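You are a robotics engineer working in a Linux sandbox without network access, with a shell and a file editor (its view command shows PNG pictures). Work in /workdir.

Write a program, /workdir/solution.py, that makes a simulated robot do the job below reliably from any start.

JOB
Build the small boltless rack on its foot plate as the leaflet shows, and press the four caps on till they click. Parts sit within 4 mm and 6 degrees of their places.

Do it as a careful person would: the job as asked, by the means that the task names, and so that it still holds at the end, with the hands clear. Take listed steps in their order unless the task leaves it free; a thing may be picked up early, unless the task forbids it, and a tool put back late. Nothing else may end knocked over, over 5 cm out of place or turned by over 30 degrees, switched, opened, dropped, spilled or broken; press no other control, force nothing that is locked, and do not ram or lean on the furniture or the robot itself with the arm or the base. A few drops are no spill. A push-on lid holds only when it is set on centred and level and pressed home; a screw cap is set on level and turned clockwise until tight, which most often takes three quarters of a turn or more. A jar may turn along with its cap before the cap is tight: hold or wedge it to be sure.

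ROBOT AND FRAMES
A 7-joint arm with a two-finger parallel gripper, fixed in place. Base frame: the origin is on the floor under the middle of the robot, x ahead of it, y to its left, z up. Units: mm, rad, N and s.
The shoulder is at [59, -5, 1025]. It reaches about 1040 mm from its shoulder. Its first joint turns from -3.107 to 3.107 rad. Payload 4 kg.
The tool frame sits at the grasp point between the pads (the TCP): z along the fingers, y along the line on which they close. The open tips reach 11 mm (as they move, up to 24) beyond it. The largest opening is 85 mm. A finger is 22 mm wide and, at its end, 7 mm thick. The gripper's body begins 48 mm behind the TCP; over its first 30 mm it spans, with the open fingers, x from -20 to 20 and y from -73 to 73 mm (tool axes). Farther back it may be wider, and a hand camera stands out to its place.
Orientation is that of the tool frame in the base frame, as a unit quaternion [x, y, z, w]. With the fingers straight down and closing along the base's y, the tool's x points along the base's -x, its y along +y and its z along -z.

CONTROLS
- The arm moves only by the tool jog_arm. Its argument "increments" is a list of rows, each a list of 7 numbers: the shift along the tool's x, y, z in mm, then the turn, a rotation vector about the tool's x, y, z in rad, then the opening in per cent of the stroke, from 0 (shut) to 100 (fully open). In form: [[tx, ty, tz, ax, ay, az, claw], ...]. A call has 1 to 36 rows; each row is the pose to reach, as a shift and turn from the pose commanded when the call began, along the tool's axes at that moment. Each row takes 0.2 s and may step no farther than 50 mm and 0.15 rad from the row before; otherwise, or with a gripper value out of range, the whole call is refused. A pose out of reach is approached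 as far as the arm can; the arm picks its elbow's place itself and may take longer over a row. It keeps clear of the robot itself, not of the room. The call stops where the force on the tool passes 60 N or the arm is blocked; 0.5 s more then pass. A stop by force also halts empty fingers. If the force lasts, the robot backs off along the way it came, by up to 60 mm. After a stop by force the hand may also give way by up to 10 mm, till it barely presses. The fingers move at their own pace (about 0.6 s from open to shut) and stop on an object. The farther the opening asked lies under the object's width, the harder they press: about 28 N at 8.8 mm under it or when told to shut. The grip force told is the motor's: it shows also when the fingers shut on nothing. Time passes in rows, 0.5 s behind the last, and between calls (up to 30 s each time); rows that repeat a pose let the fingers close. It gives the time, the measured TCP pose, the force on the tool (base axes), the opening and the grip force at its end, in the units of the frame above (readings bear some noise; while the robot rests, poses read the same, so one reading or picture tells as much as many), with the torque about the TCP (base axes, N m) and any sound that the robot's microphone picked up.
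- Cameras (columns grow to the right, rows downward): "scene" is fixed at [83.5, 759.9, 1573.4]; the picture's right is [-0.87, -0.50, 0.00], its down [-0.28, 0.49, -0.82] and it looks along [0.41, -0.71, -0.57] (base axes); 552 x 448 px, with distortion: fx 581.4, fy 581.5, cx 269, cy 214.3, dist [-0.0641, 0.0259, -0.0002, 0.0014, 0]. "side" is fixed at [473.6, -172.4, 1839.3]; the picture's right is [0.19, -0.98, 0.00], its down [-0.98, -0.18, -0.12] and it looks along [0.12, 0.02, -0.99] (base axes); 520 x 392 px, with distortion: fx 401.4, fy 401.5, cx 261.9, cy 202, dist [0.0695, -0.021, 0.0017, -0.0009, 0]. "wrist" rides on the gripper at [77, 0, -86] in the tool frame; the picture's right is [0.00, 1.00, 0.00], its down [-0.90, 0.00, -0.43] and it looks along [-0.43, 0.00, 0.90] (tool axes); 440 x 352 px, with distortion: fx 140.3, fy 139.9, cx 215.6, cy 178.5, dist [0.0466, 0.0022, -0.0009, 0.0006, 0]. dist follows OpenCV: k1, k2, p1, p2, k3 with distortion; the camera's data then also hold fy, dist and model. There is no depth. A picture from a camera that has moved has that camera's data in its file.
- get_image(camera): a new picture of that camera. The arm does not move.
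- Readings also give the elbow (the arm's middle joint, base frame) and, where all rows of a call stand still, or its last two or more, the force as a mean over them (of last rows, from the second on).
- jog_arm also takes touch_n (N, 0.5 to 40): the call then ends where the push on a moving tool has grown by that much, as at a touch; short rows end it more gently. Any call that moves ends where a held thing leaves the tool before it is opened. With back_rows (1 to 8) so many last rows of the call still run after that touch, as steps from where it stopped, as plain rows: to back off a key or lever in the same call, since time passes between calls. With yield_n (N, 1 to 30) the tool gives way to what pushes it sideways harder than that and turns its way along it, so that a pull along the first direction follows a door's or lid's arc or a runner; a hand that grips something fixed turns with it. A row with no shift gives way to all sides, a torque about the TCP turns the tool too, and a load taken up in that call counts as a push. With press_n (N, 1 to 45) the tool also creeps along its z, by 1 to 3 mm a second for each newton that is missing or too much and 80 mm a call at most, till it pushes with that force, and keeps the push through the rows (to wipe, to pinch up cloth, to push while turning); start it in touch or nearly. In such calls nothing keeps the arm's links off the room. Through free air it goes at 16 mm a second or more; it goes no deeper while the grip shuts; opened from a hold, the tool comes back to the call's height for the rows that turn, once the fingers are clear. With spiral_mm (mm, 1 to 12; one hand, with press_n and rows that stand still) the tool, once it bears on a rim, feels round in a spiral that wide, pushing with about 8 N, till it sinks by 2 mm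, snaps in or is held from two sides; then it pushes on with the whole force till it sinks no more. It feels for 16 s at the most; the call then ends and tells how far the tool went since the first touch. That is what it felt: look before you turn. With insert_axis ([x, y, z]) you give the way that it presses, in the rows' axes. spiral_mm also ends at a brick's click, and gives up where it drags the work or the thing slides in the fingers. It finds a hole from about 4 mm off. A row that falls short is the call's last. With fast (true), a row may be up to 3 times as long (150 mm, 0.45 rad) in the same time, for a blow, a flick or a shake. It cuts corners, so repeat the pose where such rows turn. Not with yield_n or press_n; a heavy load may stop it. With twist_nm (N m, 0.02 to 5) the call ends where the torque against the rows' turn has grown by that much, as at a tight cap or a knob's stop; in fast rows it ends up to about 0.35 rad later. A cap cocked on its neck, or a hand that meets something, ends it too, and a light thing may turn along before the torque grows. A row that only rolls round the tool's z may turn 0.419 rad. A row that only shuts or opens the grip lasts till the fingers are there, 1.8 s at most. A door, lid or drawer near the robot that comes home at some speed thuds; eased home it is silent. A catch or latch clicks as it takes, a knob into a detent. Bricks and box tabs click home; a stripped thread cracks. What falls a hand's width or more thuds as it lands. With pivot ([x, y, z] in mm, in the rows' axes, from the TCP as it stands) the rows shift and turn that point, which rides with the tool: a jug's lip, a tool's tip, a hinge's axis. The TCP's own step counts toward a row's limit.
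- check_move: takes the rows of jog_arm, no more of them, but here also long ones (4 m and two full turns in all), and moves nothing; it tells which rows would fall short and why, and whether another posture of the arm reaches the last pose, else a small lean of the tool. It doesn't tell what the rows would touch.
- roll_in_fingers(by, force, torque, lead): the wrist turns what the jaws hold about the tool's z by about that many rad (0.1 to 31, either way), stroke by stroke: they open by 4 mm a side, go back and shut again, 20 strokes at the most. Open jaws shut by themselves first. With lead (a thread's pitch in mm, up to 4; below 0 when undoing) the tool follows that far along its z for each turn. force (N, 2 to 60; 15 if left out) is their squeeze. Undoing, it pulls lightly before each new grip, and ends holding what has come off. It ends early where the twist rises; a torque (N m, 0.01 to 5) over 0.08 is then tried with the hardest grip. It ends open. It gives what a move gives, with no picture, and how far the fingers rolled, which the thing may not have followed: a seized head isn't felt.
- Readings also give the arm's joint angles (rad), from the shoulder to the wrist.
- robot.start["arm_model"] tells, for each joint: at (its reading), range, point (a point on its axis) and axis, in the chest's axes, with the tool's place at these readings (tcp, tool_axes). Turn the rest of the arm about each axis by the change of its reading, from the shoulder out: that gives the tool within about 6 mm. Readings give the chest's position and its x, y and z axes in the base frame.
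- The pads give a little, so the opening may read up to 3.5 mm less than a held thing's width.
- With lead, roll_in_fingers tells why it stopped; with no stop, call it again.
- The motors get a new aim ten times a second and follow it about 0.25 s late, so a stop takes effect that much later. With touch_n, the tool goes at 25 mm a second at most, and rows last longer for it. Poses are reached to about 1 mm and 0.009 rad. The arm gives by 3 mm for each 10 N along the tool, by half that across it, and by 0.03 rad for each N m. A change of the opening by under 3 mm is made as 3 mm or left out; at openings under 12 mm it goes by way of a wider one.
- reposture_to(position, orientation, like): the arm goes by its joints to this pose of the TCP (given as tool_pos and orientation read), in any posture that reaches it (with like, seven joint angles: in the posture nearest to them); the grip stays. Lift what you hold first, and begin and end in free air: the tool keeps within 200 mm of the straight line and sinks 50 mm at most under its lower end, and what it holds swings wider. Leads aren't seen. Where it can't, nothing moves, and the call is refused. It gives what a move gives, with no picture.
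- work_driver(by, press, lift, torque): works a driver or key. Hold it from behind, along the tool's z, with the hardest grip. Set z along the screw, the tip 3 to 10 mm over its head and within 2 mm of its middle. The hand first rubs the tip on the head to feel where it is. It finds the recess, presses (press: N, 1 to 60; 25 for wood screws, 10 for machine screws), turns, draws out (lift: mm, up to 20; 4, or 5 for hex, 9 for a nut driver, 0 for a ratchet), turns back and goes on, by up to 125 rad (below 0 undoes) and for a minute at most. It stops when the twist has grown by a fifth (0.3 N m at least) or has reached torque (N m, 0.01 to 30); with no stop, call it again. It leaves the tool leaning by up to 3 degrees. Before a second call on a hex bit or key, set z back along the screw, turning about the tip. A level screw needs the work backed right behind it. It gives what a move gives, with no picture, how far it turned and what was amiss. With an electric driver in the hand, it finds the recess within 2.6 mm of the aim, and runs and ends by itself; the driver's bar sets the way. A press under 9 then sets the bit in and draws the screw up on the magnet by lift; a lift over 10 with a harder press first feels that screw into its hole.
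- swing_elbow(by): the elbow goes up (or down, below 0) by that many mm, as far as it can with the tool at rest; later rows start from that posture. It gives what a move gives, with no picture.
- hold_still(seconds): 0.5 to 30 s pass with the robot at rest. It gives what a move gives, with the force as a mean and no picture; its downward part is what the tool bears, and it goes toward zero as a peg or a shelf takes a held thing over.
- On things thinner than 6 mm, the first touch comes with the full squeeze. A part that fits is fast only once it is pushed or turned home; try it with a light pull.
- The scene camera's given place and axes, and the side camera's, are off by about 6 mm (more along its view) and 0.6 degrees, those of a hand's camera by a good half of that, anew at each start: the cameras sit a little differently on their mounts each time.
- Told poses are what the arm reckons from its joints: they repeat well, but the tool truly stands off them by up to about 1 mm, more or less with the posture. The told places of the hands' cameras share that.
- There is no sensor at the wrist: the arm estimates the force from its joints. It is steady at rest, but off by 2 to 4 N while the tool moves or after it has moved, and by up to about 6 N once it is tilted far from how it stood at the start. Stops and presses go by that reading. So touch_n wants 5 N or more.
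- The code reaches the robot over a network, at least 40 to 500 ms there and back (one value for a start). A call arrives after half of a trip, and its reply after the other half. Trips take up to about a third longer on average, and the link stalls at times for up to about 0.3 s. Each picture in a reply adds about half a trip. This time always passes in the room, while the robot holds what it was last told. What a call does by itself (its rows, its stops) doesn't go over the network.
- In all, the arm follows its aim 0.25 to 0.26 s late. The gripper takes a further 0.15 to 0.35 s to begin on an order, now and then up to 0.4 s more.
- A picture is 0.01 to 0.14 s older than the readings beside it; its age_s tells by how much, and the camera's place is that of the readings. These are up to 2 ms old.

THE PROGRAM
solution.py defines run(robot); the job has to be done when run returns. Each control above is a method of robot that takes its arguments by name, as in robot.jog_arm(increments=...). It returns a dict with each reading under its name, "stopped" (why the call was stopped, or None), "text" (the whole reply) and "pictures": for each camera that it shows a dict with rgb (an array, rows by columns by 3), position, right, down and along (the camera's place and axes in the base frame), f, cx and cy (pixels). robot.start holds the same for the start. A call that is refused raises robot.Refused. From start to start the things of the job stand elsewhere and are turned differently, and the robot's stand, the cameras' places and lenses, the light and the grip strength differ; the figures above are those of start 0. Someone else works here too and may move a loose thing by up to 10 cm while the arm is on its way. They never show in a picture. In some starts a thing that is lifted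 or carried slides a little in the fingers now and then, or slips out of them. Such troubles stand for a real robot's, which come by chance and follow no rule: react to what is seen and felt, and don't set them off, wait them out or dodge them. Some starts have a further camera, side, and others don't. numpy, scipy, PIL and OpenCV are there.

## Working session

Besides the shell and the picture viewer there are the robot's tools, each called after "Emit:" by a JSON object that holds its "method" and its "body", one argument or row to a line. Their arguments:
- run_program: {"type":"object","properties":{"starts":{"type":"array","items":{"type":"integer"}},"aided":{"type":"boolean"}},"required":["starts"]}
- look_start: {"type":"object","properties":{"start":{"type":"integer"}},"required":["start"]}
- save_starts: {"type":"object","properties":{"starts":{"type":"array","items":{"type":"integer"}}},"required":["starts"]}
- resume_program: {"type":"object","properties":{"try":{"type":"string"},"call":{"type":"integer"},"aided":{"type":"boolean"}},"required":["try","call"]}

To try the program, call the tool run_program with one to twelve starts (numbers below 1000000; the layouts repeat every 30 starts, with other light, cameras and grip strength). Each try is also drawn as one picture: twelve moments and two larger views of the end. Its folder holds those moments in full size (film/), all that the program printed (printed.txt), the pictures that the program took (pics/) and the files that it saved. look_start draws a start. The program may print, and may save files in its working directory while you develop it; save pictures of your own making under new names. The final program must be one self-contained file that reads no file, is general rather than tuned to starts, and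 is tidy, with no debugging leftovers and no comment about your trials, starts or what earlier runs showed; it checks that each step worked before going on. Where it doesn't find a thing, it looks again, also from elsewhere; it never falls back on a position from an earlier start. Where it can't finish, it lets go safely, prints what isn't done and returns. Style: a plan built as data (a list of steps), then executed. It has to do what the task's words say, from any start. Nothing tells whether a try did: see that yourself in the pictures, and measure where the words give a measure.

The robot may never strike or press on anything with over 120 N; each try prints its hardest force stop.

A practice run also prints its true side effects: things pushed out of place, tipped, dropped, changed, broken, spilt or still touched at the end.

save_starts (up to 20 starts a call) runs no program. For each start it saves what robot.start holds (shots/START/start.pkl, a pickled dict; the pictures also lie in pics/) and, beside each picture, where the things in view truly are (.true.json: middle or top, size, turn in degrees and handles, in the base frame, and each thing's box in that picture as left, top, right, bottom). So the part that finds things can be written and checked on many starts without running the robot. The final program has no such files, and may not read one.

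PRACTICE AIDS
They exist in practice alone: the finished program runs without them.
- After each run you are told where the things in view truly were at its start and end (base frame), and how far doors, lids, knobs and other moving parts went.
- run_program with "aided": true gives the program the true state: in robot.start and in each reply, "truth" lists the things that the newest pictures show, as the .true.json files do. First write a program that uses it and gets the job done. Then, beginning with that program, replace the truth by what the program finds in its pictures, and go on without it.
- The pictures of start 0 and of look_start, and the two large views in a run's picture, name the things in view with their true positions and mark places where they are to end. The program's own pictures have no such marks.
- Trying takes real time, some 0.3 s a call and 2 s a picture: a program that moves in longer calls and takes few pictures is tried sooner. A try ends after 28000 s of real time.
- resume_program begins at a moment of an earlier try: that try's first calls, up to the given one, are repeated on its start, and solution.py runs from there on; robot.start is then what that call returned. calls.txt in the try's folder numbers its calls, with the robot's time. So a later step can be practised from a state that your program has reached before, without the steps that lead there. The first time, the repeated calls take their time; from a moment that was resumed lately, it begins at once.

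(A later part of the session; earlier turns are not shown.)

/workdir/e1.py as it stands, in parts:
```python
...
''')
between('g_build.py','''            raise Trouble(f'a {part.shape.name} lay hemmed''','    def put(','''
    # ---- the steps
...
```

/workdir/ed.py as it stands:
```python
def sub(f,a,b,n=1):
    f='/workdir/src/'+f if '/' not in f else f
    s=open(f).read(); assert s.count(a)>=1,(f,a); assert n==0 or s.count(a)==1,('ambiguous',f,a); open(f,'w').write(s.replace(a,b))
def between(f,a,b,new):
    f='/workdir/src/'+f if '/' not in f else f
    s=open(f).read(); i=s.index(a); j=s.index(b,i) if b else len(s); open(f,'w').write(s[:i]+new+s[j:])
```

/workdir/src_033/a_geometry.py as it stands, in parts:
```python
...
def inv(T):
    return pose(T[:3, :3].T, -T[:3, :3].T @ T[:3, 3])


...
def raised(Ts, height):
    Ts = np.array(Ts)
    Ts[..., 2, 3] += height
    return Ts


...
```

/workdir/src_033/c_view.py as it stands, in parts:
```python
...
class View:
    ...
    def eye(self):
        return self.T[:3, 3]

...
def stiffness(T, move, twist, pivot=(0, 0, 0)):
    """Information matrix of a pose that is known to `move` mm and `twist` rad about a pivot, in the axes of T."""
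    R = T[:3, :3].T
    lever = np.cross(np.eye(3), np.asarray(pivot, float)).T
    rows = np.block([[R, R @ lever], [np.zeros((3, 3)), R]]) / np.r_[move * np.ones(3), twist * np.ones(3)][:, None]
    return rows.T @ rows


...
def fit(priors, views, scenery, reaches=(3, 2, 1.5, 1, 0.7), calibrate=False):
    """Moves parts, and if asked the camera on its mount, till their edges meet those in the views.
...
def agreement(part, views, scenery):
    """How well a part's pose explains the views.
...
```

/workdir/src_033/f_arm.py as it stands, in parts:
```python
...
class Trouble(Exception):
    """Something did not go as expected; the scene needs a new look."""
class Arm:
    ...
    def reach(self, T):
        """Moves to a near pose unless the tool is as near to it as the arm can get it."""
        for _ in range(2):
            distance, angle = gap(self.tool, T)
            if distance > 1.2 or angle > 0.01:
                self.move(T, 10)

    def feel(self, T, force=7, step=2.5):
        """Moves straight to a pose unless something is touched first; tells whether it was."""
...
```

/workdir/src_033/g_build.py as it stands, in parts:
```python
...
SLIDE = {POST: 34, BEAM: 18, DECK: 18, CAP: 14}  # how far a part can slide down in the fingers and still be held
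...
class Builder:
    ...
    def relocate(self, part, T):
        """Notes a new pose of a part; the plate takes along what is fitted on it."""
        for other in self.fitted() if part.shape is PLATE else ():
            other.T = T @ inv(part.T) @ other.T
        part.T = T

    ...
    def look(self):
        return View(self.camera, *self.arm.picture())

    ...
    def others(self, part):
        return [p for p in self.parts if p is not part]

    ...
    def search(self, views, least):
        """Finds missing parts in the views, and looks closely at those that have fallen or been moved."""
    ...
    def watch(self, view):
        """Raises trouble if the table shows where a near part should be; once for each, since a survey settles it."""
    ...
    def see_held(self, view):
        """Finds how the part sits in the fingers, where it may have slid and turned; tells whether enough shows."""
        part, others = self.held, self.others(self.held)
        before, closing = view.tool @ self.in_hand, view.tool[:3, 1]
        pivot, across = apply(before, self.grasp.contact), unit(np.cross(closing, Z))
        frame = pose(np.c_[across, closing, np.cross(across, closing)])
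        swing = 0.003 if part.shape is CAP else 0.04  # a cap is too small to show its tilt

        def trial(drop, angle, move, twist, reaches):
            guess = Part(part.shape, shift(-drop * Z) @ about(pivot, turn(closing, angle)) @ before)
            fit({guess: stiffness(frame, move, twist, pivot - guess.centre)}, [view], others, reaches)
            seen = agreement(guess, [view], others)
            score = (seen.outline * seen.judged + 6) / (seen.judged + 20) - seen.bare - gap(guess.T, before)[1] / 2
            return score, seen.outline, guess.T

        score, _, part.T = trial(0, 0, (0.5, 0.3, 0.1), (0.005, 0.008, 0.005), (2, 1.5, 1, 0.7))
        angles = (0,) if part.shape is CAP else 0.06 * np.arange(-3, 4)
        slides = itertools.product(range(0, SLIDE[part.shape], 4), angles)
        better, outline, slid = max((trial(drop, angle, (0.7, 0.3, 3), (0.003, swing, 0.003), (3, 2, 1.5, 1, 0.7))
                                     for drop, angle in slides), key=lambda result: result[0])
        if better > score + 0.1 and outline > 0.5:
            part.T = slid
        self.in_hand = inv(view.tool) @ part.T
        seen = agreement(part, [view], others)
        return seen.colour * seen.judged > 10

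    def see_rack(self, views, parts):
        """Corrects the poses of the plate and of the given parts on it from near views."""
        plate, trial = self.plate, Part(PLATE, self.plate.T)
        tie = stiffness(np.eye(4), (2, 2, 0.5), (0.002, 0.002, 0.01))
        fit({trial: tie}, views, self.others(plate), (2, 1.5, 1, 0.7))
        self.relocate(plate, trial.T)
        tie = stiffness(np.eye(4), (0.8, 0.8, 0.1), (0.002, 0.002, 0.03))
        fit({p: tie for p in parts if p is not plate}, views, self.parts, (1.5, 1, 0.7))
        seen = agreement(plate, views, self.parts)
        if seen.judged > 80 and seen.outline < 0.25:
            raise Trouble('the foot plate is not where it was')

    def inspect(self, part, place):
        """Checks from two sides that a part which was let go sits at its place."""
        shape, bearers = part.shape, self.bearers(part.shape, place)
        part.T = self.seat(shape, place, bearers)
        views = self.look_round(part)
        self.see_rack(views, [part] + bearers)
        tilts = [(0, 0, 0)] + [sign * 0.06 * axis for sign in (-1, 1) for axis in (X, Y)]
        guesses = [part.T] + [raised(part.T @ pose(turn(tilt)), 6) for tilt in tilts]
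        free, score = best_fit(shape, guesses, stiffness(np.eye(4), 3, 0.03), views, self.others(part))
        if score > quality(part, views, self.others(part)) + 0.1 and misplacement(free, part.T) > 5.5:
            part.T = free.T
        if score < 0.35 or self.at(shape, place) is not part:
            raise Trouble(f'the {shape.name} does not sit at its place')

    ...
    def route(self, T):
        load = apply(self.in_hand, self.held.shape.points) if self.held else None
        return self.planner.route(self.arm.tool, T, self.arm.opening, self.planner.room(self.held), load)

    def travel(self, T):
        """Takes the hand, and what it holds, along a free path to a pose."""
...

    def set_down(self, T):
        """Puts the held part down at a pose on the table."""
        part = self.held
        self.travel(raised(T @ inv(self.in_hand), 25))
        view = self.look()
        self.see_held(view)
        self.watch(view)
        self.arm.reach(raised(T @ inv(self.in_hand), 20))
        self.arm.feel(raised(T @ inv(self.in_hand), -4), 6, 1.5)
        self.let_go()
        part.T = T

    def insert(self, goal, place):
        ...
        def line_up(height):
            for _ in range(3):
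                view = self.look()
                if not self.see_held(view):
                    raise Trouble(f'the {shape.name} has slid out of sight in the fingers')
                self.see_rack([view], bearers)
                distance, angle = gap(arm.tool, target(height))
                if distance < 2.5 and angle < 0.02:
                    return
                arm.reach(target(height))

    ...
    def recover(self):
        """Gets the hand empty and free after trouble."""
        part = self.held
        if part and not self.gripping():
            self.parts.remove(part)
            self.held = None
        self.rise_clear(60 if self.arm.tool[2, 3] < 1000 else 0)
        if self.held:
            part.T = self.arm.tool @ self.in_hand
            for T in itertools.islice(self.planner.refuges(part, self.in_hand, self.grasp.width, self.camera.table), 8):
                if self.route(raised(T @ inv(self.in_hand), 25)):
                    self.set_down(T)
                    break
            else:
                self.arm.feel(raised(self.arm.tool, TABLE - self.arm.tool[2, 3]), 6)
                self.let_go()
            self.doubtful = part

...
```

```bash
cd /workdir; cat > /tmp/e.py <<'EOF'
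exec(open('/workdir/ed.py').read())
sub('g_build.py','''"""Finds how the part sits in the fingers, where it may have slid and turned; tells whether enough shows."""''','''"""Finds how the part sits in the fingers, where it may have slid and turned; tells whether it could."""''')
sub('g_build.py','return seen.colour * seen.judged > 10','return seen.colour * seen.judged > 10 and seen.outline > seen.bare')
sub('g_build.py',"raise Trouble(f'the {shape.name} has slid out of sight in the fingers')","raise Trouble(f'the {shape.name} cannot be made out in the fingers')")
between('g_build.py','    def set_down(self, T):','        self.arm.feel(raised(T @ inv(self.in_hand), -4), 6, 1.5)','''    def over(self, T):
        """The tool pose that keeps the held part clear above a pose on the table, even if it has slid down."""
        return raised(T @ inv(self.in_hand), SLIDE[self.held.shape] + 11)

    def set_down(self, T):
        """Puts the held part down at a pose on the table."""
        part = self.held
        self.travel(self.over(T))
        view = self.look()
        made_out = self.see_held(view)
        self.watch(view)
        if made_out:
            self.arm.reach(raised(T @ inv(self.in_hand), 20))
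''')
sub('g_build.py',"if self.route(raised(T @ inv(self.in_hand), 25)):","if self.route(self.over(T)):")
between('g_build.py','        self.relocate(plate, trial.T)\n','    def inspect(','''        seen = agreement(trial, views, self.others(plate))
        if seen.judged > 80 and seen.outline < 0.25:
            raise Trouble('the foot plate is not where it was')
        if seen.judged > 20:
            self.relocate(plate, trial.T)
        tie = stiffness(np.eye(4), (0.8, 0.8, 0.1), (0.002, 0.002, 0.03))
        fit({p: tie for p in parts if p is not plate}, views, self.parts, (1.5, 1, 0.7))

''')
EOF
python /tmp/e.py; grep -n -A14 "def see_rack" src/g_build.py; ./build.sh; python - <<'EOF'
import glob,re,numpy as np
v=[]
for f in sorted(glob.glob('/workdir/runs/0[23]*_start*/log.txt')):
    for l in open(f):
        m=re.search(r'rack foot \[(.*?)\] q([\d.]+)/(\d+)',l)
        if m and int(m.group(3))<=20: v.append((round(np.hypot(*map(float,m.group(1).split(','))),1),l.strip()[:130]))
print(len(v)); v.sort(reverse=True)
for x in v[:12]: print(x)
EOF
```

```text
271:    def see_rack(self, views, parts):
272-        """Corrects the poses of the plate and of the given parts on it from near views."""
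273-        plate, trial = self.plate, Part(PLATE, self.plate.T)
274-        tie = stiffness(np.eye(4), (2, 2, 0.5), (0.002, 0.002, 0.01))
275-        fit({trial: tie}, views, self.others(plate), (2, 1.5, 1, 0.7))
276-        seen = agreement(trial, views, self.others(plate))
277-        if seen.judged > 80 and seen.outline < 0.25:
278-            raise Trouble('the foot plate is not where it was')
279-        if seen.judged > 20:
280-            self.relocate(plate, trial.T)
281-        tie = stiffness(np.eye(4), (0.8, 0.8, 0.1), (0.002, 0.002, 0.03))
282-        fit({p: tie for p in parts if p is not plate}, views, self.parts, (1.5, 1, 0.7))
283-
284-    def inspect(self, part, place):
285-        """Checks from two sides that a part which was let go sits at its place."""
built
164
(np.float64(2.2), '619.1   rack foot [0.4, 2.2] q1.00/13 ; post [0.4, 2.3] q0.20/8')
(np.float64(1.8), '1088.8   rack foot [-0.2, 1.8] q0.86/13 ; post [-0.4, 1.8] q0.13/21')
(np.float64(1.6), '820.5   rack foot [-1.2, -1.1] q0.00/0 ; post [-1.2, -1.4] q0.28/35')
(np.float64(1.6), '471.4   rack foot [0.3, 1.6] q1.00/6 ; beam [0.3, 1.5] q0.00/0 ; beam [0.3, 1.6] q0.00/0 ; post [0.2, 1.6] q0.00/0 ; post [0.2, 1.')
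(np.float64(1.6), '1183.8   rack foot [0.0, -1.6] q0.00/0 ; post [0.1, -2.3] q1.00/13')
(np.float64(1.5), '1134.7   rack foot [-0.0, 1.5] q0.98/11 ; post [-0.1, 1.5] q0.33/10')
(np.float64(1.4), '624.4   rack foot [1.4, 0.1] q0.71/13 ; post [0.8, 0.2] q1.00/22')
(np.float64(1.4), '622.5   rack foot [-1.4, -0.1] q0.45/13 ; post [-0.3, -0.1] q0.98/21')
(np.float64(1.4), '590.5   rack foot [0.1, 1.4] q0.83/14 ; post [0.1, 1.1] q0.94/13')
(np.float64(1.4), '475.7   rack foot [-0.2, -1.4] q0.97/7 ; beam [-0.2, -1.5] q0.00/0 ; beam [-0.2, -1.4] q0.00/0 ; post [-0.3, -1.5] q0.00/0 ; post ')
(np.float64(1.1), '621.9   rack foot [-0.0, -1.1] q1.00/14 ; post [0.1, -0.8] q0.10/13')
(np.float64(1.1), '481.1   rack foot [-0.2, -1.1] q0.82/8 ; beam [-0.2, -1.2] q0.00/0 ; beam [-0.2, -1.0] q0.00/0 ; post [-0.1, -1.2] q0.51/14 ; post')
```

```bash
cd /workdir; cat > /tmp/e.py <<'EOF'
exec(open('/workdir/ed.py').read())
between('g_build.py','        seen = agreement(trial, views, self.others(plate))\n        if seen.judged > 80','    def inspect(','''        self.relocate(plate, trial.T)
        tie = stiffness(np.eye(4), (0.8, 0.8, 0.1), (0.002, 0.002, 0.03))
        fit({p: tie for p in parts if p is not plate}, views, self.parts, (1.5, 1, 0.7))
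        seen = agreement(plate, views, self.parts)
        if seen.judged > 80 and seen.outline < 0.25:
            raise Trouble('the foot plate is not where it was')

''')
EOF
python /tmp/e.py; diff -r src_033 src; ./build.sh
```

```text
diff -r src_033/g_build.py src/g_build.py
246c246
<         """Finds how the part sits in the fingers, where it may have slid and turned; tells whether enough shows."""
---
>         """Finds how the part sits in the fingers, where it may have slid and turned; tells whether it could."""
269c269
<         return seen.colour * seen.judged > 10
---
>         return seen.colour * seen.judged > 10 and seen.outline > seen.bare
381a382,385
>     def over(self, T):
>         """The tool pose that keeps the held part clear above a pose on the table, even if it has slid down."""
>         return raised(T @ inv(self.in_hand), SLIDE[self.held.shape] + 11)
> 
385c389
<         self.travel(raised(T @ inv(self.in_hand), 25))
---
>         self.travel(self.over(T))
387c391
<         self.see_held(view)
---
>         made_out = self.see_held(view)
389c393,394
<         self.arm.reach(raised(T @ inv(self.in_hand), 20))
---
>         if made_out:
>             self.arm.reach(raised(T @ inv(self.in_hand), 20))
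407c412
<                     raise Trouble(f'the {shape.name} has slid out of sight in the fingers')
---
>                     raise Trouble(f'the {shape.name} cannot be made out in the fingers')
447c452
<                 if self.route(raised(T @ inv(self.in_hand), 25)):
---
>                 if self.route(self.over(T)):
built
```

Emit:
{"method": "run_program", "body": {
  "starts": [211,219,220,221,222,223,224,225,226,227,228,229]
}}

```text
start 211: the program ran to its end; ended at 1090 s after 398 calls; force stops 0; side effects: none; picture: runs/035_start211/film.png
truly, at the start (base frame, mm): rack foot plate middle [602.0, -265.0, 761.0], turned 179.0 degrees; rack post middle [730.0, 128.0, 820.0], turned 88.0 degrees; rack post middle [452.0, -92.0, 820.0], turned -86.0 degrees; rack post middle [509.0, 202.0, 820.0], turned 48.0 degrees; rack post middle [716.0, -144.0, 820.0], turned -93.0 degrees; rack beam middle [513.0, -653.0, 752.0], turned -71.0 degrees; rack beam middle [401.0, -443.0, 752.0], turned 97.0 degrees; rack deck middle [689.0, -536.0, 758.0], turned 60.0 degrees; post cap middle [645.0, -82.0, 748.0], turned -146.0 degrees; post cap middle [519.0, 0.0, 748.0], turned -165.0 degrees; post cap middle [529.0, 109.0, 748.0], turned -94.0 degrees; post cap middle [556.0, 52.0, 748.0], turned -165.0 degrees; post holder middle [673.0, 30.0, 760.0], turned -90.0 degrees
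truly, at the end (base frame, mm): rack foot plate middle [602.0, -265.0, 761.0], turned 179.0 degrees; rack post middle [482.0, -324.0, 832.0], turned -1.0 degrees; rack post middle [721.0, -326.0, 832.0], turned 0.0 degrees; rack post middle [483.0, -204.0, 832.0], turned 179.0 degrees; rack post middle [722.0, -206.0, 832.0], turned 179.0 degrees; rack beam middle [602.0, -205.0, 863.0], turned 0.0 degrees; rack beam middle [602.0, -325.0, 863.0], turned 179.0 degrees; rack deck middle [602.0, -266.0, 885.0], turned 0.0 degrees; post cap middle [722.0, -206.0, 908.0], turned -91.0 degrees; post cap middle [484.0, -203.0, 909.0], turned 179.0 degrees; post cap middle [483.0, -324.0, 909.0], turned -90.0 degrees; post cap middle [721.0, -326.0, 909.0], turned -90.0 degrees; post holder middle [673.0, 30.0, 760.0], turned -90.0 degrees
stand post 2: the part fell out of the fingers
set cap 3 on: the part fell out of the fingers
The rack is built and its four caps have clicked home.

start 219: the program ran to its end; ended at 793 s after 296 calls; force stops 0; side effects: none; picture: runs/035_start219/film.png
truly, at the start (base frame, mm): rack foot plate middle [732.0, -188.0, 761.0], turned 97.0 degrees; rack post middle [806.0, 37.0, 820.0], turned -41.0 degrees; rack post middle [606.0, 306.0, 820.0], turned -31.0 degrees; rack post middle [521.0, -102.0, 820.0], turned 91.0 degrees; rack post middle [622.0, 218.0, 820.0], turned 151.0 degrees; rack beam middle [622.0, -510.0, 752.0], turned -94.0 degrees; rack beam middle [513.0, -389.0, 752.0], turned 105.0 degrees; rack deck middle [731.0, -518.0, 758.0], turned 89.0 degrees; post cap middle [693.0, 10.0, 748.0], turned 89.0 degrees; post cap middle [503.0, -3.0, 748.0], turned 146.0 degrees;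 post cap middle [491.0, -174.0, 748.0], turned -58.0 degrees; post cap middle [587.0, -268.0, 748.0], turned 169.0 degrees
truly, at the end (base frame, mm): rack foot plate middle [732.0, -188.0, 761.0], turned 97.0 degrees; rack post middle [806.0, -299.0, 832.0], turned -83.0 degrees; rack post middle [776.0, -61.0, 832.0], turned -83.0 degrees; rack post middle [657.0, -77.0, 832.0], turned 97.0 degrees; rack post middle [688.0, -314.0, 832.0], turned 97.0 degrees; rack beam middle [791.0, -180.0, 863.0], turned -83.0 degrees; rack beam middle [673.0, -196.0, 863.0], turned 97.0 degrees; rack deck middle [732.0, -187.0, 885.0], turned 98.0 degrees; post cap middle [806.0, -299.0, 908.0], turned -172.0 degrees; post cap middle [657.0, -78.0, 908.0], turned 98.0 degrees; post cap middle [688.0, -314.0, 908.0], turned 96.0 degrees; post cap middle [776.0, -61.0, 908.0], turned -83.0 degrees
The rack is built and its four caps have clicked home.

start 220: the program ran to its end; ended at 859 s after 329 calls; force stops 0; side effects: none; picture: runs/035_start220/film.png
truly, at the start (base frame, mm): rack foot plate middle [646.0, -146.0, 761.0], turned -92.0 degrees; rack post middle [808.0, 118.0, 820.0], turned -100.0 degrees; rack post middle [545.0, 311.0, 820.0], turned 77.0 degrees; rack post middle [561.0, 85.0, 820.0], turned 97.0 degrees; rack post middle [778.0, -73.0, 820.0], turned -86.0 degrees; rack beam middle [580.0, -497.0, 752.0], turned -87.0 degrees; rack beam middle [498.0, -346.0, 752.0], turned 90.0 degrees; rack deck middle [725.0, -567.0, 758.0], turned 70.0 degrees; post cap middle [505.0, -16.0, 748.0], turned -125.0 degrees; post cap middle [512.0, -70.0, 748.0], turned -160.0 degrees; post cap middle [500.0, 161.0, 748.0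], turned -166.0 degrees; post cap middle [606.0, 64.0, 748.0], turned 91.0 degrees
truly, at the end (base frame, mm): rack foot plate middle [646.0, -146.0, 761.0], turned -92.0 degrees; rack post middle [591.0, -24.0, 832.0], turned 88.0 degrees; rack post middle [582.0, -264.0, 832.0], turned 88.0 degrees; rack post middle [711.0, -29.0, 832.0], turned 88.0 degrees; rack post middle [702.0, -268.0, 832.0], turned -92.0 degrees; rack beam middle [587.0, -144.0, 863.0], turned -92.0 degrees; rack beam middle [707.0, -149.0, 863.0], turned 88.0 degrees; rack deck middle [648.0, -147.0, 885.0], turned 88.0 degrees; post cap middle [582.0, -264.0, 909.0], turned 177.0 degrees; post cap middle [591.0, -24.0, 909.0], turned -92.0 degrees; post cap middle [702.0, -268.0, 908.0], turned -92.0 degrees; post cap middle [711.0, -29.0, 909.0], turned 87.0 degrees
lay the deck on: the part fell out of the fingers
The rack is built and its four caps have clicked home.

start 221: the program ran to its end; ended at 1181 s after 413 calls; force stops 0; side effects: none; picture: runs/035_start221/film.png
truly, at the start (base frame, mm): rack foot plate middle [700.0, -184.0, 761.0], turned 83.0 degrees; rack post middle [793.0, 106.0, 836.0], turned -77.0 degrees; rack post middle [520.0, -37.0, 820.0], turned 99.0 degrees; rack post middle [626.0, -5.0, 756.0], turned -123.0 degrees; rack post middle [571.0, 156.0, 820.0], turned 142.0 degrees; rack beam middle [474.0, -559.0, 752.0], turned -86.0 degrees; rack beam middle [513.0, -510.0, 752.0], turned -92.0 degrees; rack deck middle [669.0, -522.0, 758.0], turned 20.0 degrees; post cap middle [486.0, -133.0, 748.0], turned 113.0 degrees; post cap middle [553.0, 33.0, 748.0], turned -173.0 degrees; post cap middle [857.0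, 126.0, 748.0], turned 132.0 degrees; post cap middle [544.0, -157.0, 748.0], turned 24.0 degrees
truly, at the end (base frame, mm): rack foot plate middle [700.0, -184.0, 761.0], turned 83.0 degrees; rack post middle [745.0, -311.0, 832.0], turned -97.0 degrees; rack post middle [626.0, -296.0, 832.0], turned 83.0 degrees; rack post middle [655.0, -58.0, 832.0], turned -97.0 degrees; rack post middle [775.0, -73.0, 832.0], turned 83.0 degrees; rack beam middle [759.0, -192.0, 863.0], turned -97.0 degrees; rack beam middle [641.0, -177.0, 863.0], turned 83.0 degrees; rack deck middle [700.0, -185.0, 885.0], turned 83.0 degrees; post cap middle [626.0, -295.0, 909.0], turned 173.0 degrees; post cap middle [745.0, -311.0, 908.0], turned 83.0 degrees; post cap middle [655.0, -58.0, 908.0], turned 83.0 degrees; post cap middle [775.0, -73.0, 908.0], turned 83.0 degrees
stand post 4: the part fell out of the fingers
hook in beam 2: the part fell out of the fingers
The rack is built and its four caps have clicked home.

start 222: the program ran to its end; ended at 834 s after 313 calls; force stops 0; side effects: none; picture: runs/035_start222/film.png
truly, at the start (base frame, mm): rack foot plate middle [488.0, -216.0, 761.0], turned -109.0 degrees; rack post middle [353.0, 38.0, 820.0], turned 128.0 degrees; rack post middle [679.0, -251.0, 820.0], turned 55.0 degrees; rack post middle [489.0, -4.0, 820.0], turned -108.0 degrees; rack post middle [701.0, 13.0, 756.0], turned -177.0 degrees; rack beam middle [475.0, -507.0, 752.0], turned -85.0 degrees; rack beam middle [402.0, -543.0, 752.0], turned -79.0 degrees; rack deck middle [635.0, -585.0, 758.0], turned -27.0 degrees; post cap middle [745.0, 145.0, 748.0], turned -51.0 degrees; post cap middle [420.0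, 47.0, 748.0], turned -128.0 degrees; post cap middle [645.0, -46.0, 748.0], turned 92.0 degrees; post cap middle [611.0, 188.0, 748.0], turned -95.0 degrees; post holder middle [558.0, 56.0, 760.0], turned -87.0 degrees
truly, at the end (base frame, mm): rack foot plate middle [488.0, -216.0, 761.0], turned -109.0 degrees; rack post middle [392.0, -309.0, 832.0], turned 71.0 degrees; rack post middle [584.0, -122.0, 832.0], turned 71.0 degrees; rack post middle [506.0, -348.0, 832.0], turned -109.0 degrees; rack post middle [470.0, -83.0, 832.0], turned 71.0 degrees; rack beam middle [432.0, -196.0, 863.0], turned -109.0 degrees; rack beam middle [545.0, -235.0, 863.0], turned -109.0 degrees; rack deck middle [489.0, -216.0, 885.0], turned -109.0 degrees; post cap middle [393.0, -309.0, 908.0], turned -109.0 degrees; post cap middle [470.0, -84.0, 909.0], turned 161.0 degrees; post cap middle [506.0, -348.0, 908.0], turned 71.0 degrees; post cap middle [583.0, -122.0, 909.0], turned -109.0 degrees; post holder middle [558.0, 56.0, 760.0], turned -87.0 degrees
The rack is built and its four caps have clicked home.

start 223: the program ran to its end; ended at 994 s after 368 calls; force stops 0; side effects: none; picture: runs/035_start223/film.png
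truly, at the start (base frame, mm): rack foot plate middle [621.0, -87.0, 761.0], turned -81.0 degrees; rack post middle [463.0, 127.0, 820.0], turned -133.0 degrees; rack post middle [590.0, 251.0, 750.0], turned 103.0 degrees; rack post middle [519.0, 332.0, 820.0], turned -161.0 degrees; rack post middle [763.0, 164.0, 820.0], turned -179.0 degrees; rack beam middle [534.0, -420.0, 752.0], turned -103.0 degrees; rack beam middle [467.0, -321.0, 752.0], turned -89.0 degrees; rack deck middle [670.0, -390.0, 758.0], turned -101.0 degrees; post cap middle [808.0, 159.0, 748.0], turned 133.0 degrees; post cap middle [697.0, 297.0, 748.0], turned -85.0 degrees; post cap middle [578.0, 201.0, 748.0], turned 115.0 degrees; post cap middle [459.0, -145.0, 748.0], turned 174.0 degrees; post holder middle [673.0, 179.0, 760.0], turned -90.0 degrees
truly, at the end (base frame, mm): rack foot plate middle [621.0, -87.0, 761.0], turned -81.0 degrees; rack post middle [699.0, -197.0, 832.0], turned -81.0 degrees; rack post middle [543.0, 21.0, 832.0], turned -81.0 degrees; rack post middle [662.0, 40.0, 832.0], turned 99.0 degrees; rack post middle [581.0, -215.0, 832.0], turned 99.0 degrees; rack beam middle [562.0, -97.0, 863.0], turned -81.0 degrees; rack beam middle [681.0, -78.0, 863.0], turned -81.0 degrees; rack deck middle [622.0, -88.0, 885.0], turned -81.0 degrees; post cap middle [544.0, 21.0, 909.0], turned 10.0 degrees; post cap middle [580.0, -215.0, 908.0], turned -81.0 degrees; post cap middle [699.0, -196.0, 909.0], turned -171.0 degrees; post cap middle [662.0, 40.0, 908.0], turned -172.0 degrees
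set cap 1 on: the cap is not where it was
The rack is built and its four caps have clicked home.

start 224: the program ran to its end; ended at 848 s after 297 calls; force stops 0; side effects: none; picture: runs/035_start224/film.png
truly, at the start (base frame, mm): rack foot plate middle [629.0, -117.0, 761.0], turned 1.0 degrees; rack post middle [466.0, 228.0, 820.0], turned 35.0 degrees; rack post middle [534.0, 314.0, 820.0], turned -4.0 degrees; rack post middle [477.0, 50.0, 820.0], turned -139.0 degrees; rack post middle [562.0, 16.0, 820.0], turned -67.0 degrees; rack beam middle [495.0, -383.0, 752.0], turned 88.0 degrees; rack beam middle [409.0, -540.0, 752.0], turned 93.0 degrees; rack deck middle [717.0, -471.0, 758.0], turned 150.0 degrees; post cap middle [418.0, 42.0, 748.0], turned -55.0 degrees; post cap middle [691.0, 36.0, 748.0], turned -2.0 degrees; post cap middle [532.0, 23.0, 748.0], turned -89.0 degrees; post cap middle [801.0, 206.0, 748.0], turned 68.0 degrees; post holder middle [673.0, 130.0, 760.0], turned -90.0 degrees
truly, at the end (base frame, mm): rack foot plate middle [629.0, -117.0, 761.0], turned 1.0 degrees; rack post middle [508.0, -60.0, 832.0], turned 1.0 degrees; rack post middle [510.0, -180.0, 832.0], turned -179.0 degrees; rack post middle [750.0, -175.0, 832.0], turned 1.0 degrees; rack post middle [747.0, -55.0, 832.0], turned 1.0 degrees; rack beam middle [628.0, -57.0, 863.0], turned -179.0 degrees; rack beam middle [631.0, -177.0, 863.0], turned -178.0 degrees; rack deck middle [629.0, -117.0, 885.0], turned -179.0 degrees; post cap middle [508.0, -60.0, 908.0], turned -90.0 degrees; post cap middle [750.0, -175.0, 909.0], turned 3.0 degrees; post cap middle [511.0, -180.0, 908.0], turned -89.0 degrees;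 post cap middle [747.0, -55.0, 908.0], turned 92.0 degrees
The rack is built and its four caps have clicked home.

start 225: the program ran to its end; ended at 763 s after 300 calls; force stops 0; side effects: none; picture: runs/035_start225/film.png
truly, at the start (base frame, mm): rack foot plate middle [655.0, -141.0, 761.0], turned -98.0 degrees; rack post middle [609.0, 68.0, 820.0], turned 117.0 degrees; rack post middle [805.0, -133.0, 820.0], turned -82.0 degrees; rack post middle [666.0, 220.0, 820.0], turned -37.0 degrees; rack post middle [509.0, -80.0, 820.0], turned 98.0 degrees; rack beam middle [474.0, -325.0, 752.0], turned -88.0 degrees; rack beam middle [524.0, -446.0, 752.0], turned -91.0 degrees; rack deck middle [706.0, -454.0, 758.0], turned -129.0 degrees; post cap middle [552.0, 60.0, 748.0], turned 36.0 degrees; post cap middle [547.0, 140.0, 748.0], turned -55.0 degrees; post cap middle [821.0, -19.0, 748.0], turned -111.0 degrees; post cap middle [572.0, 192.0, 748.0], turned 11.0 degrees; post holder middle [723.0, 130.0, 760.0], turned -90.0 degrees
truly, at the end (base frame, mm): rack foot plate middle [655.0, -141.0, 761.0], turned -98.0 degrees; rack post middle [698.0, -268.0, 832.0], turned 82.0 degrees; rack post middle [611.0, -14.0, 832.0], turned -97.0 degrees; rack post middle [579.0, -252.0, 832.0], turned -97.0 degrees; rack post middle [730.0, -30.0, 832.0], turned 82.0 degrees; rack beam middle [715.0, -150.0, 863.0], turned 82.0 degrees; rack beam middle [595.0, -134.0, 863.0], turned -98.0 degrees; rack deck middle [655.0, -142.0, 885.0], turned -97.0 degrees; post cap middle [611.0, -14.0, 909.0], turned -8.0 degrees; post cap middle [579.0, -252.0, 908.0], turned -97.0 degrees; post cap middle [730.0, -31.0,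 908.0], turned -96.0 degrees; post cap middle [699.0, -268.0, 909.0], turned -98.0 degrees
The rack is built and its four caps have clicked home.

start 226: the program ran to its end; ended at 760 s after 295 calls; force stops 0; side effects: none; picture: runs/035_start226/film.png
truly, at the start (base frame, mm): rack foot plate middle [649.0, -96.0, 761.0], turned 164.0 degrees; rack post middle [487.0, 202.0, 820.0], turned 4.0 degrees; rack post middle [850.0, 176.0, 820.0], turned -11.0 degrees; rack post middle [637.0, 348.0, 820.0], turned 84.0 degrees; rack post middle [694.0, 202.0, 836.0], turned -28.0 degrees; rack beam middle [521.0, -379.0, 752.0], turned -96.0 degrees; rack beam middle [473.0, -399.0, 752.0], turned -94.0 degrees; rack deck middle [674.0, -528.0, 758.0], turned 109.0 degrees; post cap middle [519.0, 246.0, 748.0], turned 80.0 degrees; post cap middle [568.0, 386.0, 748.0], turned -122.0 degrees; post cap middle [711.0, 323.0, 748.0], turned 60.0 degrees; post cap middle [500.0, 140.0, 748.0], turned 71.0 degrees; post holder middle [730.0, 195.0, 760.0], turned -97.0 degrees
truly, at the end (base frame, mm): rack foot plate middle [649.0, -96.0, 761.0], turned 164.0 degrees; rack post middle [551.0, -6.0, 832.0], turned -17.0 degrees; rack post middle [517.0, -121.0, 832.0], turned 164.0 degrees; rack post middle [747.0, -187.0, 832.0], turned -16.0 degrees; rack post middle [781.0, -72.0, 832.0], turned -16.0 degrees; rack beam middle [632.0, -153.0, 863.0], turned -16.0 degrees; rack beam middle [666.0, -38.0, 863.0], turned -16.0 degrees; rack deck middle [649.0, -95.0, 885.0], turned 164.0 degrees; post cap middle [552.0, -6.0, 908.0], turned 73.0 degrees; post cap middle [747.0, -187.0, 908.0], turned 165.0 degrees; post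 cap middle [781.0, -72.0, 908.0], turned -17.0 degrees; post cap middle [518.0, -121.0, 909.0], turned 74.0 degrees
The rack is built and its four caps have clicked home.

start 227: the program ran to its end; ended at 974 s after 362 calls; force stops 0; side effects: none; picture: runs/035_start227/film.png
truly, at the start (base frame, mm): rack foot plate middle [628.0, -135.0, 761.0], turned -179.0 degrees; rack post middle [476.0, 9.0, 820.0], turned -99.0 degrees; rack post middle [765.0, 36.0, 750.0], turned 16.0 degrees; rack post middle [685.0, -15.0, 756.0], turned -28.0 degrees; rack post middle [577.0, 273.0, 820.0], turned 2.0 degrees; rack beam middle [637.0, -290.0, 752.0], turned -169.0 degrees; rack beam middle [470.0, -368.0, 752.0], turned 108.0 degrees; rack deck middle [682.0, -518.0, 758.0], turned 70.0 degrees; post cap middle [498.0, 259.0, 748.0], turned -67.0 degrees; post cap middle [433.0, -22.0, 748.0], turned 6.0 degrees; post cap middle [462.0, 112.0, 748.0], turned -54.0 degrees; post cap middle [781.0, 181.0, 748.0], turned 52.0 degrees
truly, at the end (base frame, mm): rack foot plate middle [628.0, -135.0, 761.0], turned -179.0 degrees; rack post middle [747.0, -74.0, 832.0], turned 1.0 degrees; rack post middle [509.0, -196.0, 832.0], turned -179.0 degrees; rack post middle [507.0, -76.0, 832.0], turned -179.0 degrees; rack post middle [748.0, -194.0, 832.0], turned 1.0 degrees; rack beam middle [627.0, -75.0, 863.0], turned -179.0 degrees; rack beam middle [629.0, -195.0, 863.0], turned -179.0 degrees; rack deck middle [627.0, -135.0, 885.0], turned 1.0 degrees; post cap middle [748.0, -194.0, 909.0], turned -178.0 degrees; post cap middle [507.0, -76.0, 908.0], turned 90.0 degrees; post cap middle [509.0, -196.0, 908.0], turned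 -89.0 degrees; post cap middle [746.0, -74.0, 908.0], turned 0.0 degrees
set cap 4 on: the part fell out of the fingers
The rack is built and its four caps have clicked home.

start 228: the program ran to its end; ended at 1047 s after 361 calls; force stops 0; side effects: none; picture: runs/035_start228/film.png
truly, at the start (base frame, mm): rack foot plate middle [543.0, -145.0, 761.0], turned -156.0 degrees; rack post middle [408.0, 269.0, 820.0], turned -82.0 degrees; rack post middle [494.0, -4.0, 750.0], turned 89.0 degrees; rack post middle [688.0, 59.0, 820.0], turned 179.0 degrees; rack post middle [385.0, 162.0, 820.0], turned -159.0 degrees; rack beam middle [471.0, -430.0, 752.0], turned 86.0 degrees; rack beam middle [375.0, -420.0, 752.0], turned -88.0 degrees; rack deck middle [631.0, -512.0, 758.0], turned 130.0 degrees; post cap middle [502.0, 299.0, 748.0], turned 92.0 degrees; post cap middle [394.0, 35.0, 748.0], turned -118.0 degrees; post cap middle [574.0, 255.0, 748.0], turned 33.0 degrees; post cap middle [753.0, 216.0, 748.0], turned 82.0 degrees; post holder middle [605.0, 84.0, 760.0], turned -85.0 degrees
truly, at the end (base frame, mm): rack foot plate middle [543.0, -145.0, 761.0], turned -156.0 degrees; rack post middle [677.0, -151.0, 832.0], turned -157.0 degrees; rack post middle [410.0, -138.0, 832.0], turned -156.0 degrees; rack post middle [628.0, -42.0, 832.0], turned 24.0 degrees; rack post middle [458.0, -248.0, 832.0], turned 24.0 degrees; rack beam middle [519.0, -90.0, 863.0], turned -156.0 degrees; rack beam middle [567.0, -199.0, 863.0], turned 24.0 degrees; rack deck middle [543.0, -144.0, 885.0], turned -156.0 degrees; post cap middle [628.0, -42.0, 908.0], turned 24.0 degrees; post cap middle [410.0, -138.0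, 908.0], turned -156.0 degrees; post cap middle [677.0, -151.0, 908.0], turned 24.0 degrees; post cap middle [459.0, -247.0, 908.0], turned 24.0 degrees
set cap 2 on: the cap is not where it was
The rack is built and its four caps have clicked home.

start 229: the program ran to its end; ended at 788 s after 298 calls; force stops 0; side effects: none; picture: runs/035_start229/film.png
truly, at the start (base frame, mm): rack foot plate middle [557.0, -261.0, 761.0], turned -170.0 degrees; rack post middle [612.0, 227.0, 820.0], turned -81.0 degrees; rack post middle [686.0, -57.0, 820.0], turned -10.0 degrees; rack post middle [482.0, 178.0, 820.0], turned 128.0 degrees; rack post middle [546.0, -14.0, 820.0], turned 158.0 degrees; rack beam middle [373.0, -265.0, 752.0], turned 88.0 degrees; rack beam middle [429.0, -554.0, 752.0], turned -85.0 degrees; rack deck middle [607.0, -525.0, 758.0], turned -20.0 degrees; post cap middle [398.0, 109.0, 748.0], turned 91.0 degrees; post cap middle [453.0, 62.0, 748.0], turned 93.0 degrees; post cap middle [623.0, -43.0, 748.0], turned 41.0 degrees; post cap middle [425.0, 248.0, 748.0], turned -152.0 degrees; post holder middle [623.0, 80.0, 760.0], turned -90.0 degrees
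truly, at the end (base frame, mm): rack foot plate middle [557.0, -261.0, 761.0], turned -170.0 degrees; rack post middle [666.0, -182.0, 832.0], turned -170.0 degrees; rack post middle [430.0, -222.0, 832.0], turned -170.0 degrees; rack post middle [686.0, -300.0, 832.0], turned -170.0 degrees; rack post middle [450.0, -340.0, 832.0], turned 10.0 degrees; rack beam middle [548.0, -201.0, 863.0], turned -170.0 degrees; rack beam middle [568.0, -320.0, 863.0], turned 9.0 degrees; rack deck middle [558.0, -260.0, 885.0], turned 10.0 degrees; post cap middle [430.0, -221.0, 909.0], turned 100.0 degrees; post cap middle [685.0, -300.0, 908.0], turned -170.0 degrees; post cap middle [665.0, -182.0, 908.0], turned 99.0 degrees; post cap middle [450.0, -340.0, 909.0], turned 99.0 degrees; post holder middle [623.0, 80.0, 760.0], turned -90.0 degrees
The rack is built and its four caps have clicked home.
```

```bash
cd /workdir && cp -r src src_035 && cat build.sh && ./build.sh final && wc solution.py && awk 'length>120' solution.py | wc -l && python -m pyflakes solution.py 2>&1 | head; grep -n -i -E "open\(|pickle|truth|debug|trial|start [0-9]|run [0-9]|np\.load|imwrite" solution.py | head -20
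```

```text
#!/bin/bash
cd /workdir
if [ "$1" = final ]; then cat src/*.py > solution.py; else cat src/*.py debug_tail.py $1 > solution.py; fi
python -c "import solution" && echo built
built
  2023  13048 101564 solution.py
0
python3.13: No module named pyflakes
823:    trial, score = best_fit(part.shape, [T], prior, views, scenery)
825:        part.T = trial.T
1583:            trial = Part(part.shape, part.T)
1584:            fit({trial: RESTING}, views, self.others(part), (2, 1.5, 1, 0.7))
1585:            seen = agreement(trial, views, self.others(part))
1590:                self.relocate(part, trial.T)
1624:        trial = Part(part.shape, part.T)
1625:        fit({trial: RESTING}, [view], self.others(part), (4, 3, 2, 1.5, 1, 0.7))
1626:        seen = agreement(trial, [view], self.others(part))
1630:        part.T = trial.T
1640:        def trial(drop, angle, move, twist, reaches):
1647:        score, _, part.T = trial(0, 0, (0.5, 0.3, 0.1), (0.005, 0.008, 0.005), (2, 1.5, 1, 0.7))
1650:        better, outline, slid = max((trial(drop, angle, (0.7, 0.3, 3), (0.003, swing, 0.003), (3, 2, 1.5, 1, 0.7))
1660:        plate, trial = self.plate, Part(PLATE, self.plate.T)
1662:        fit({trial: tie}, views, self.others(plate), (2, 1.5, 1, 0.7))
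1663:        self.relocate(plate, trial.T)
```

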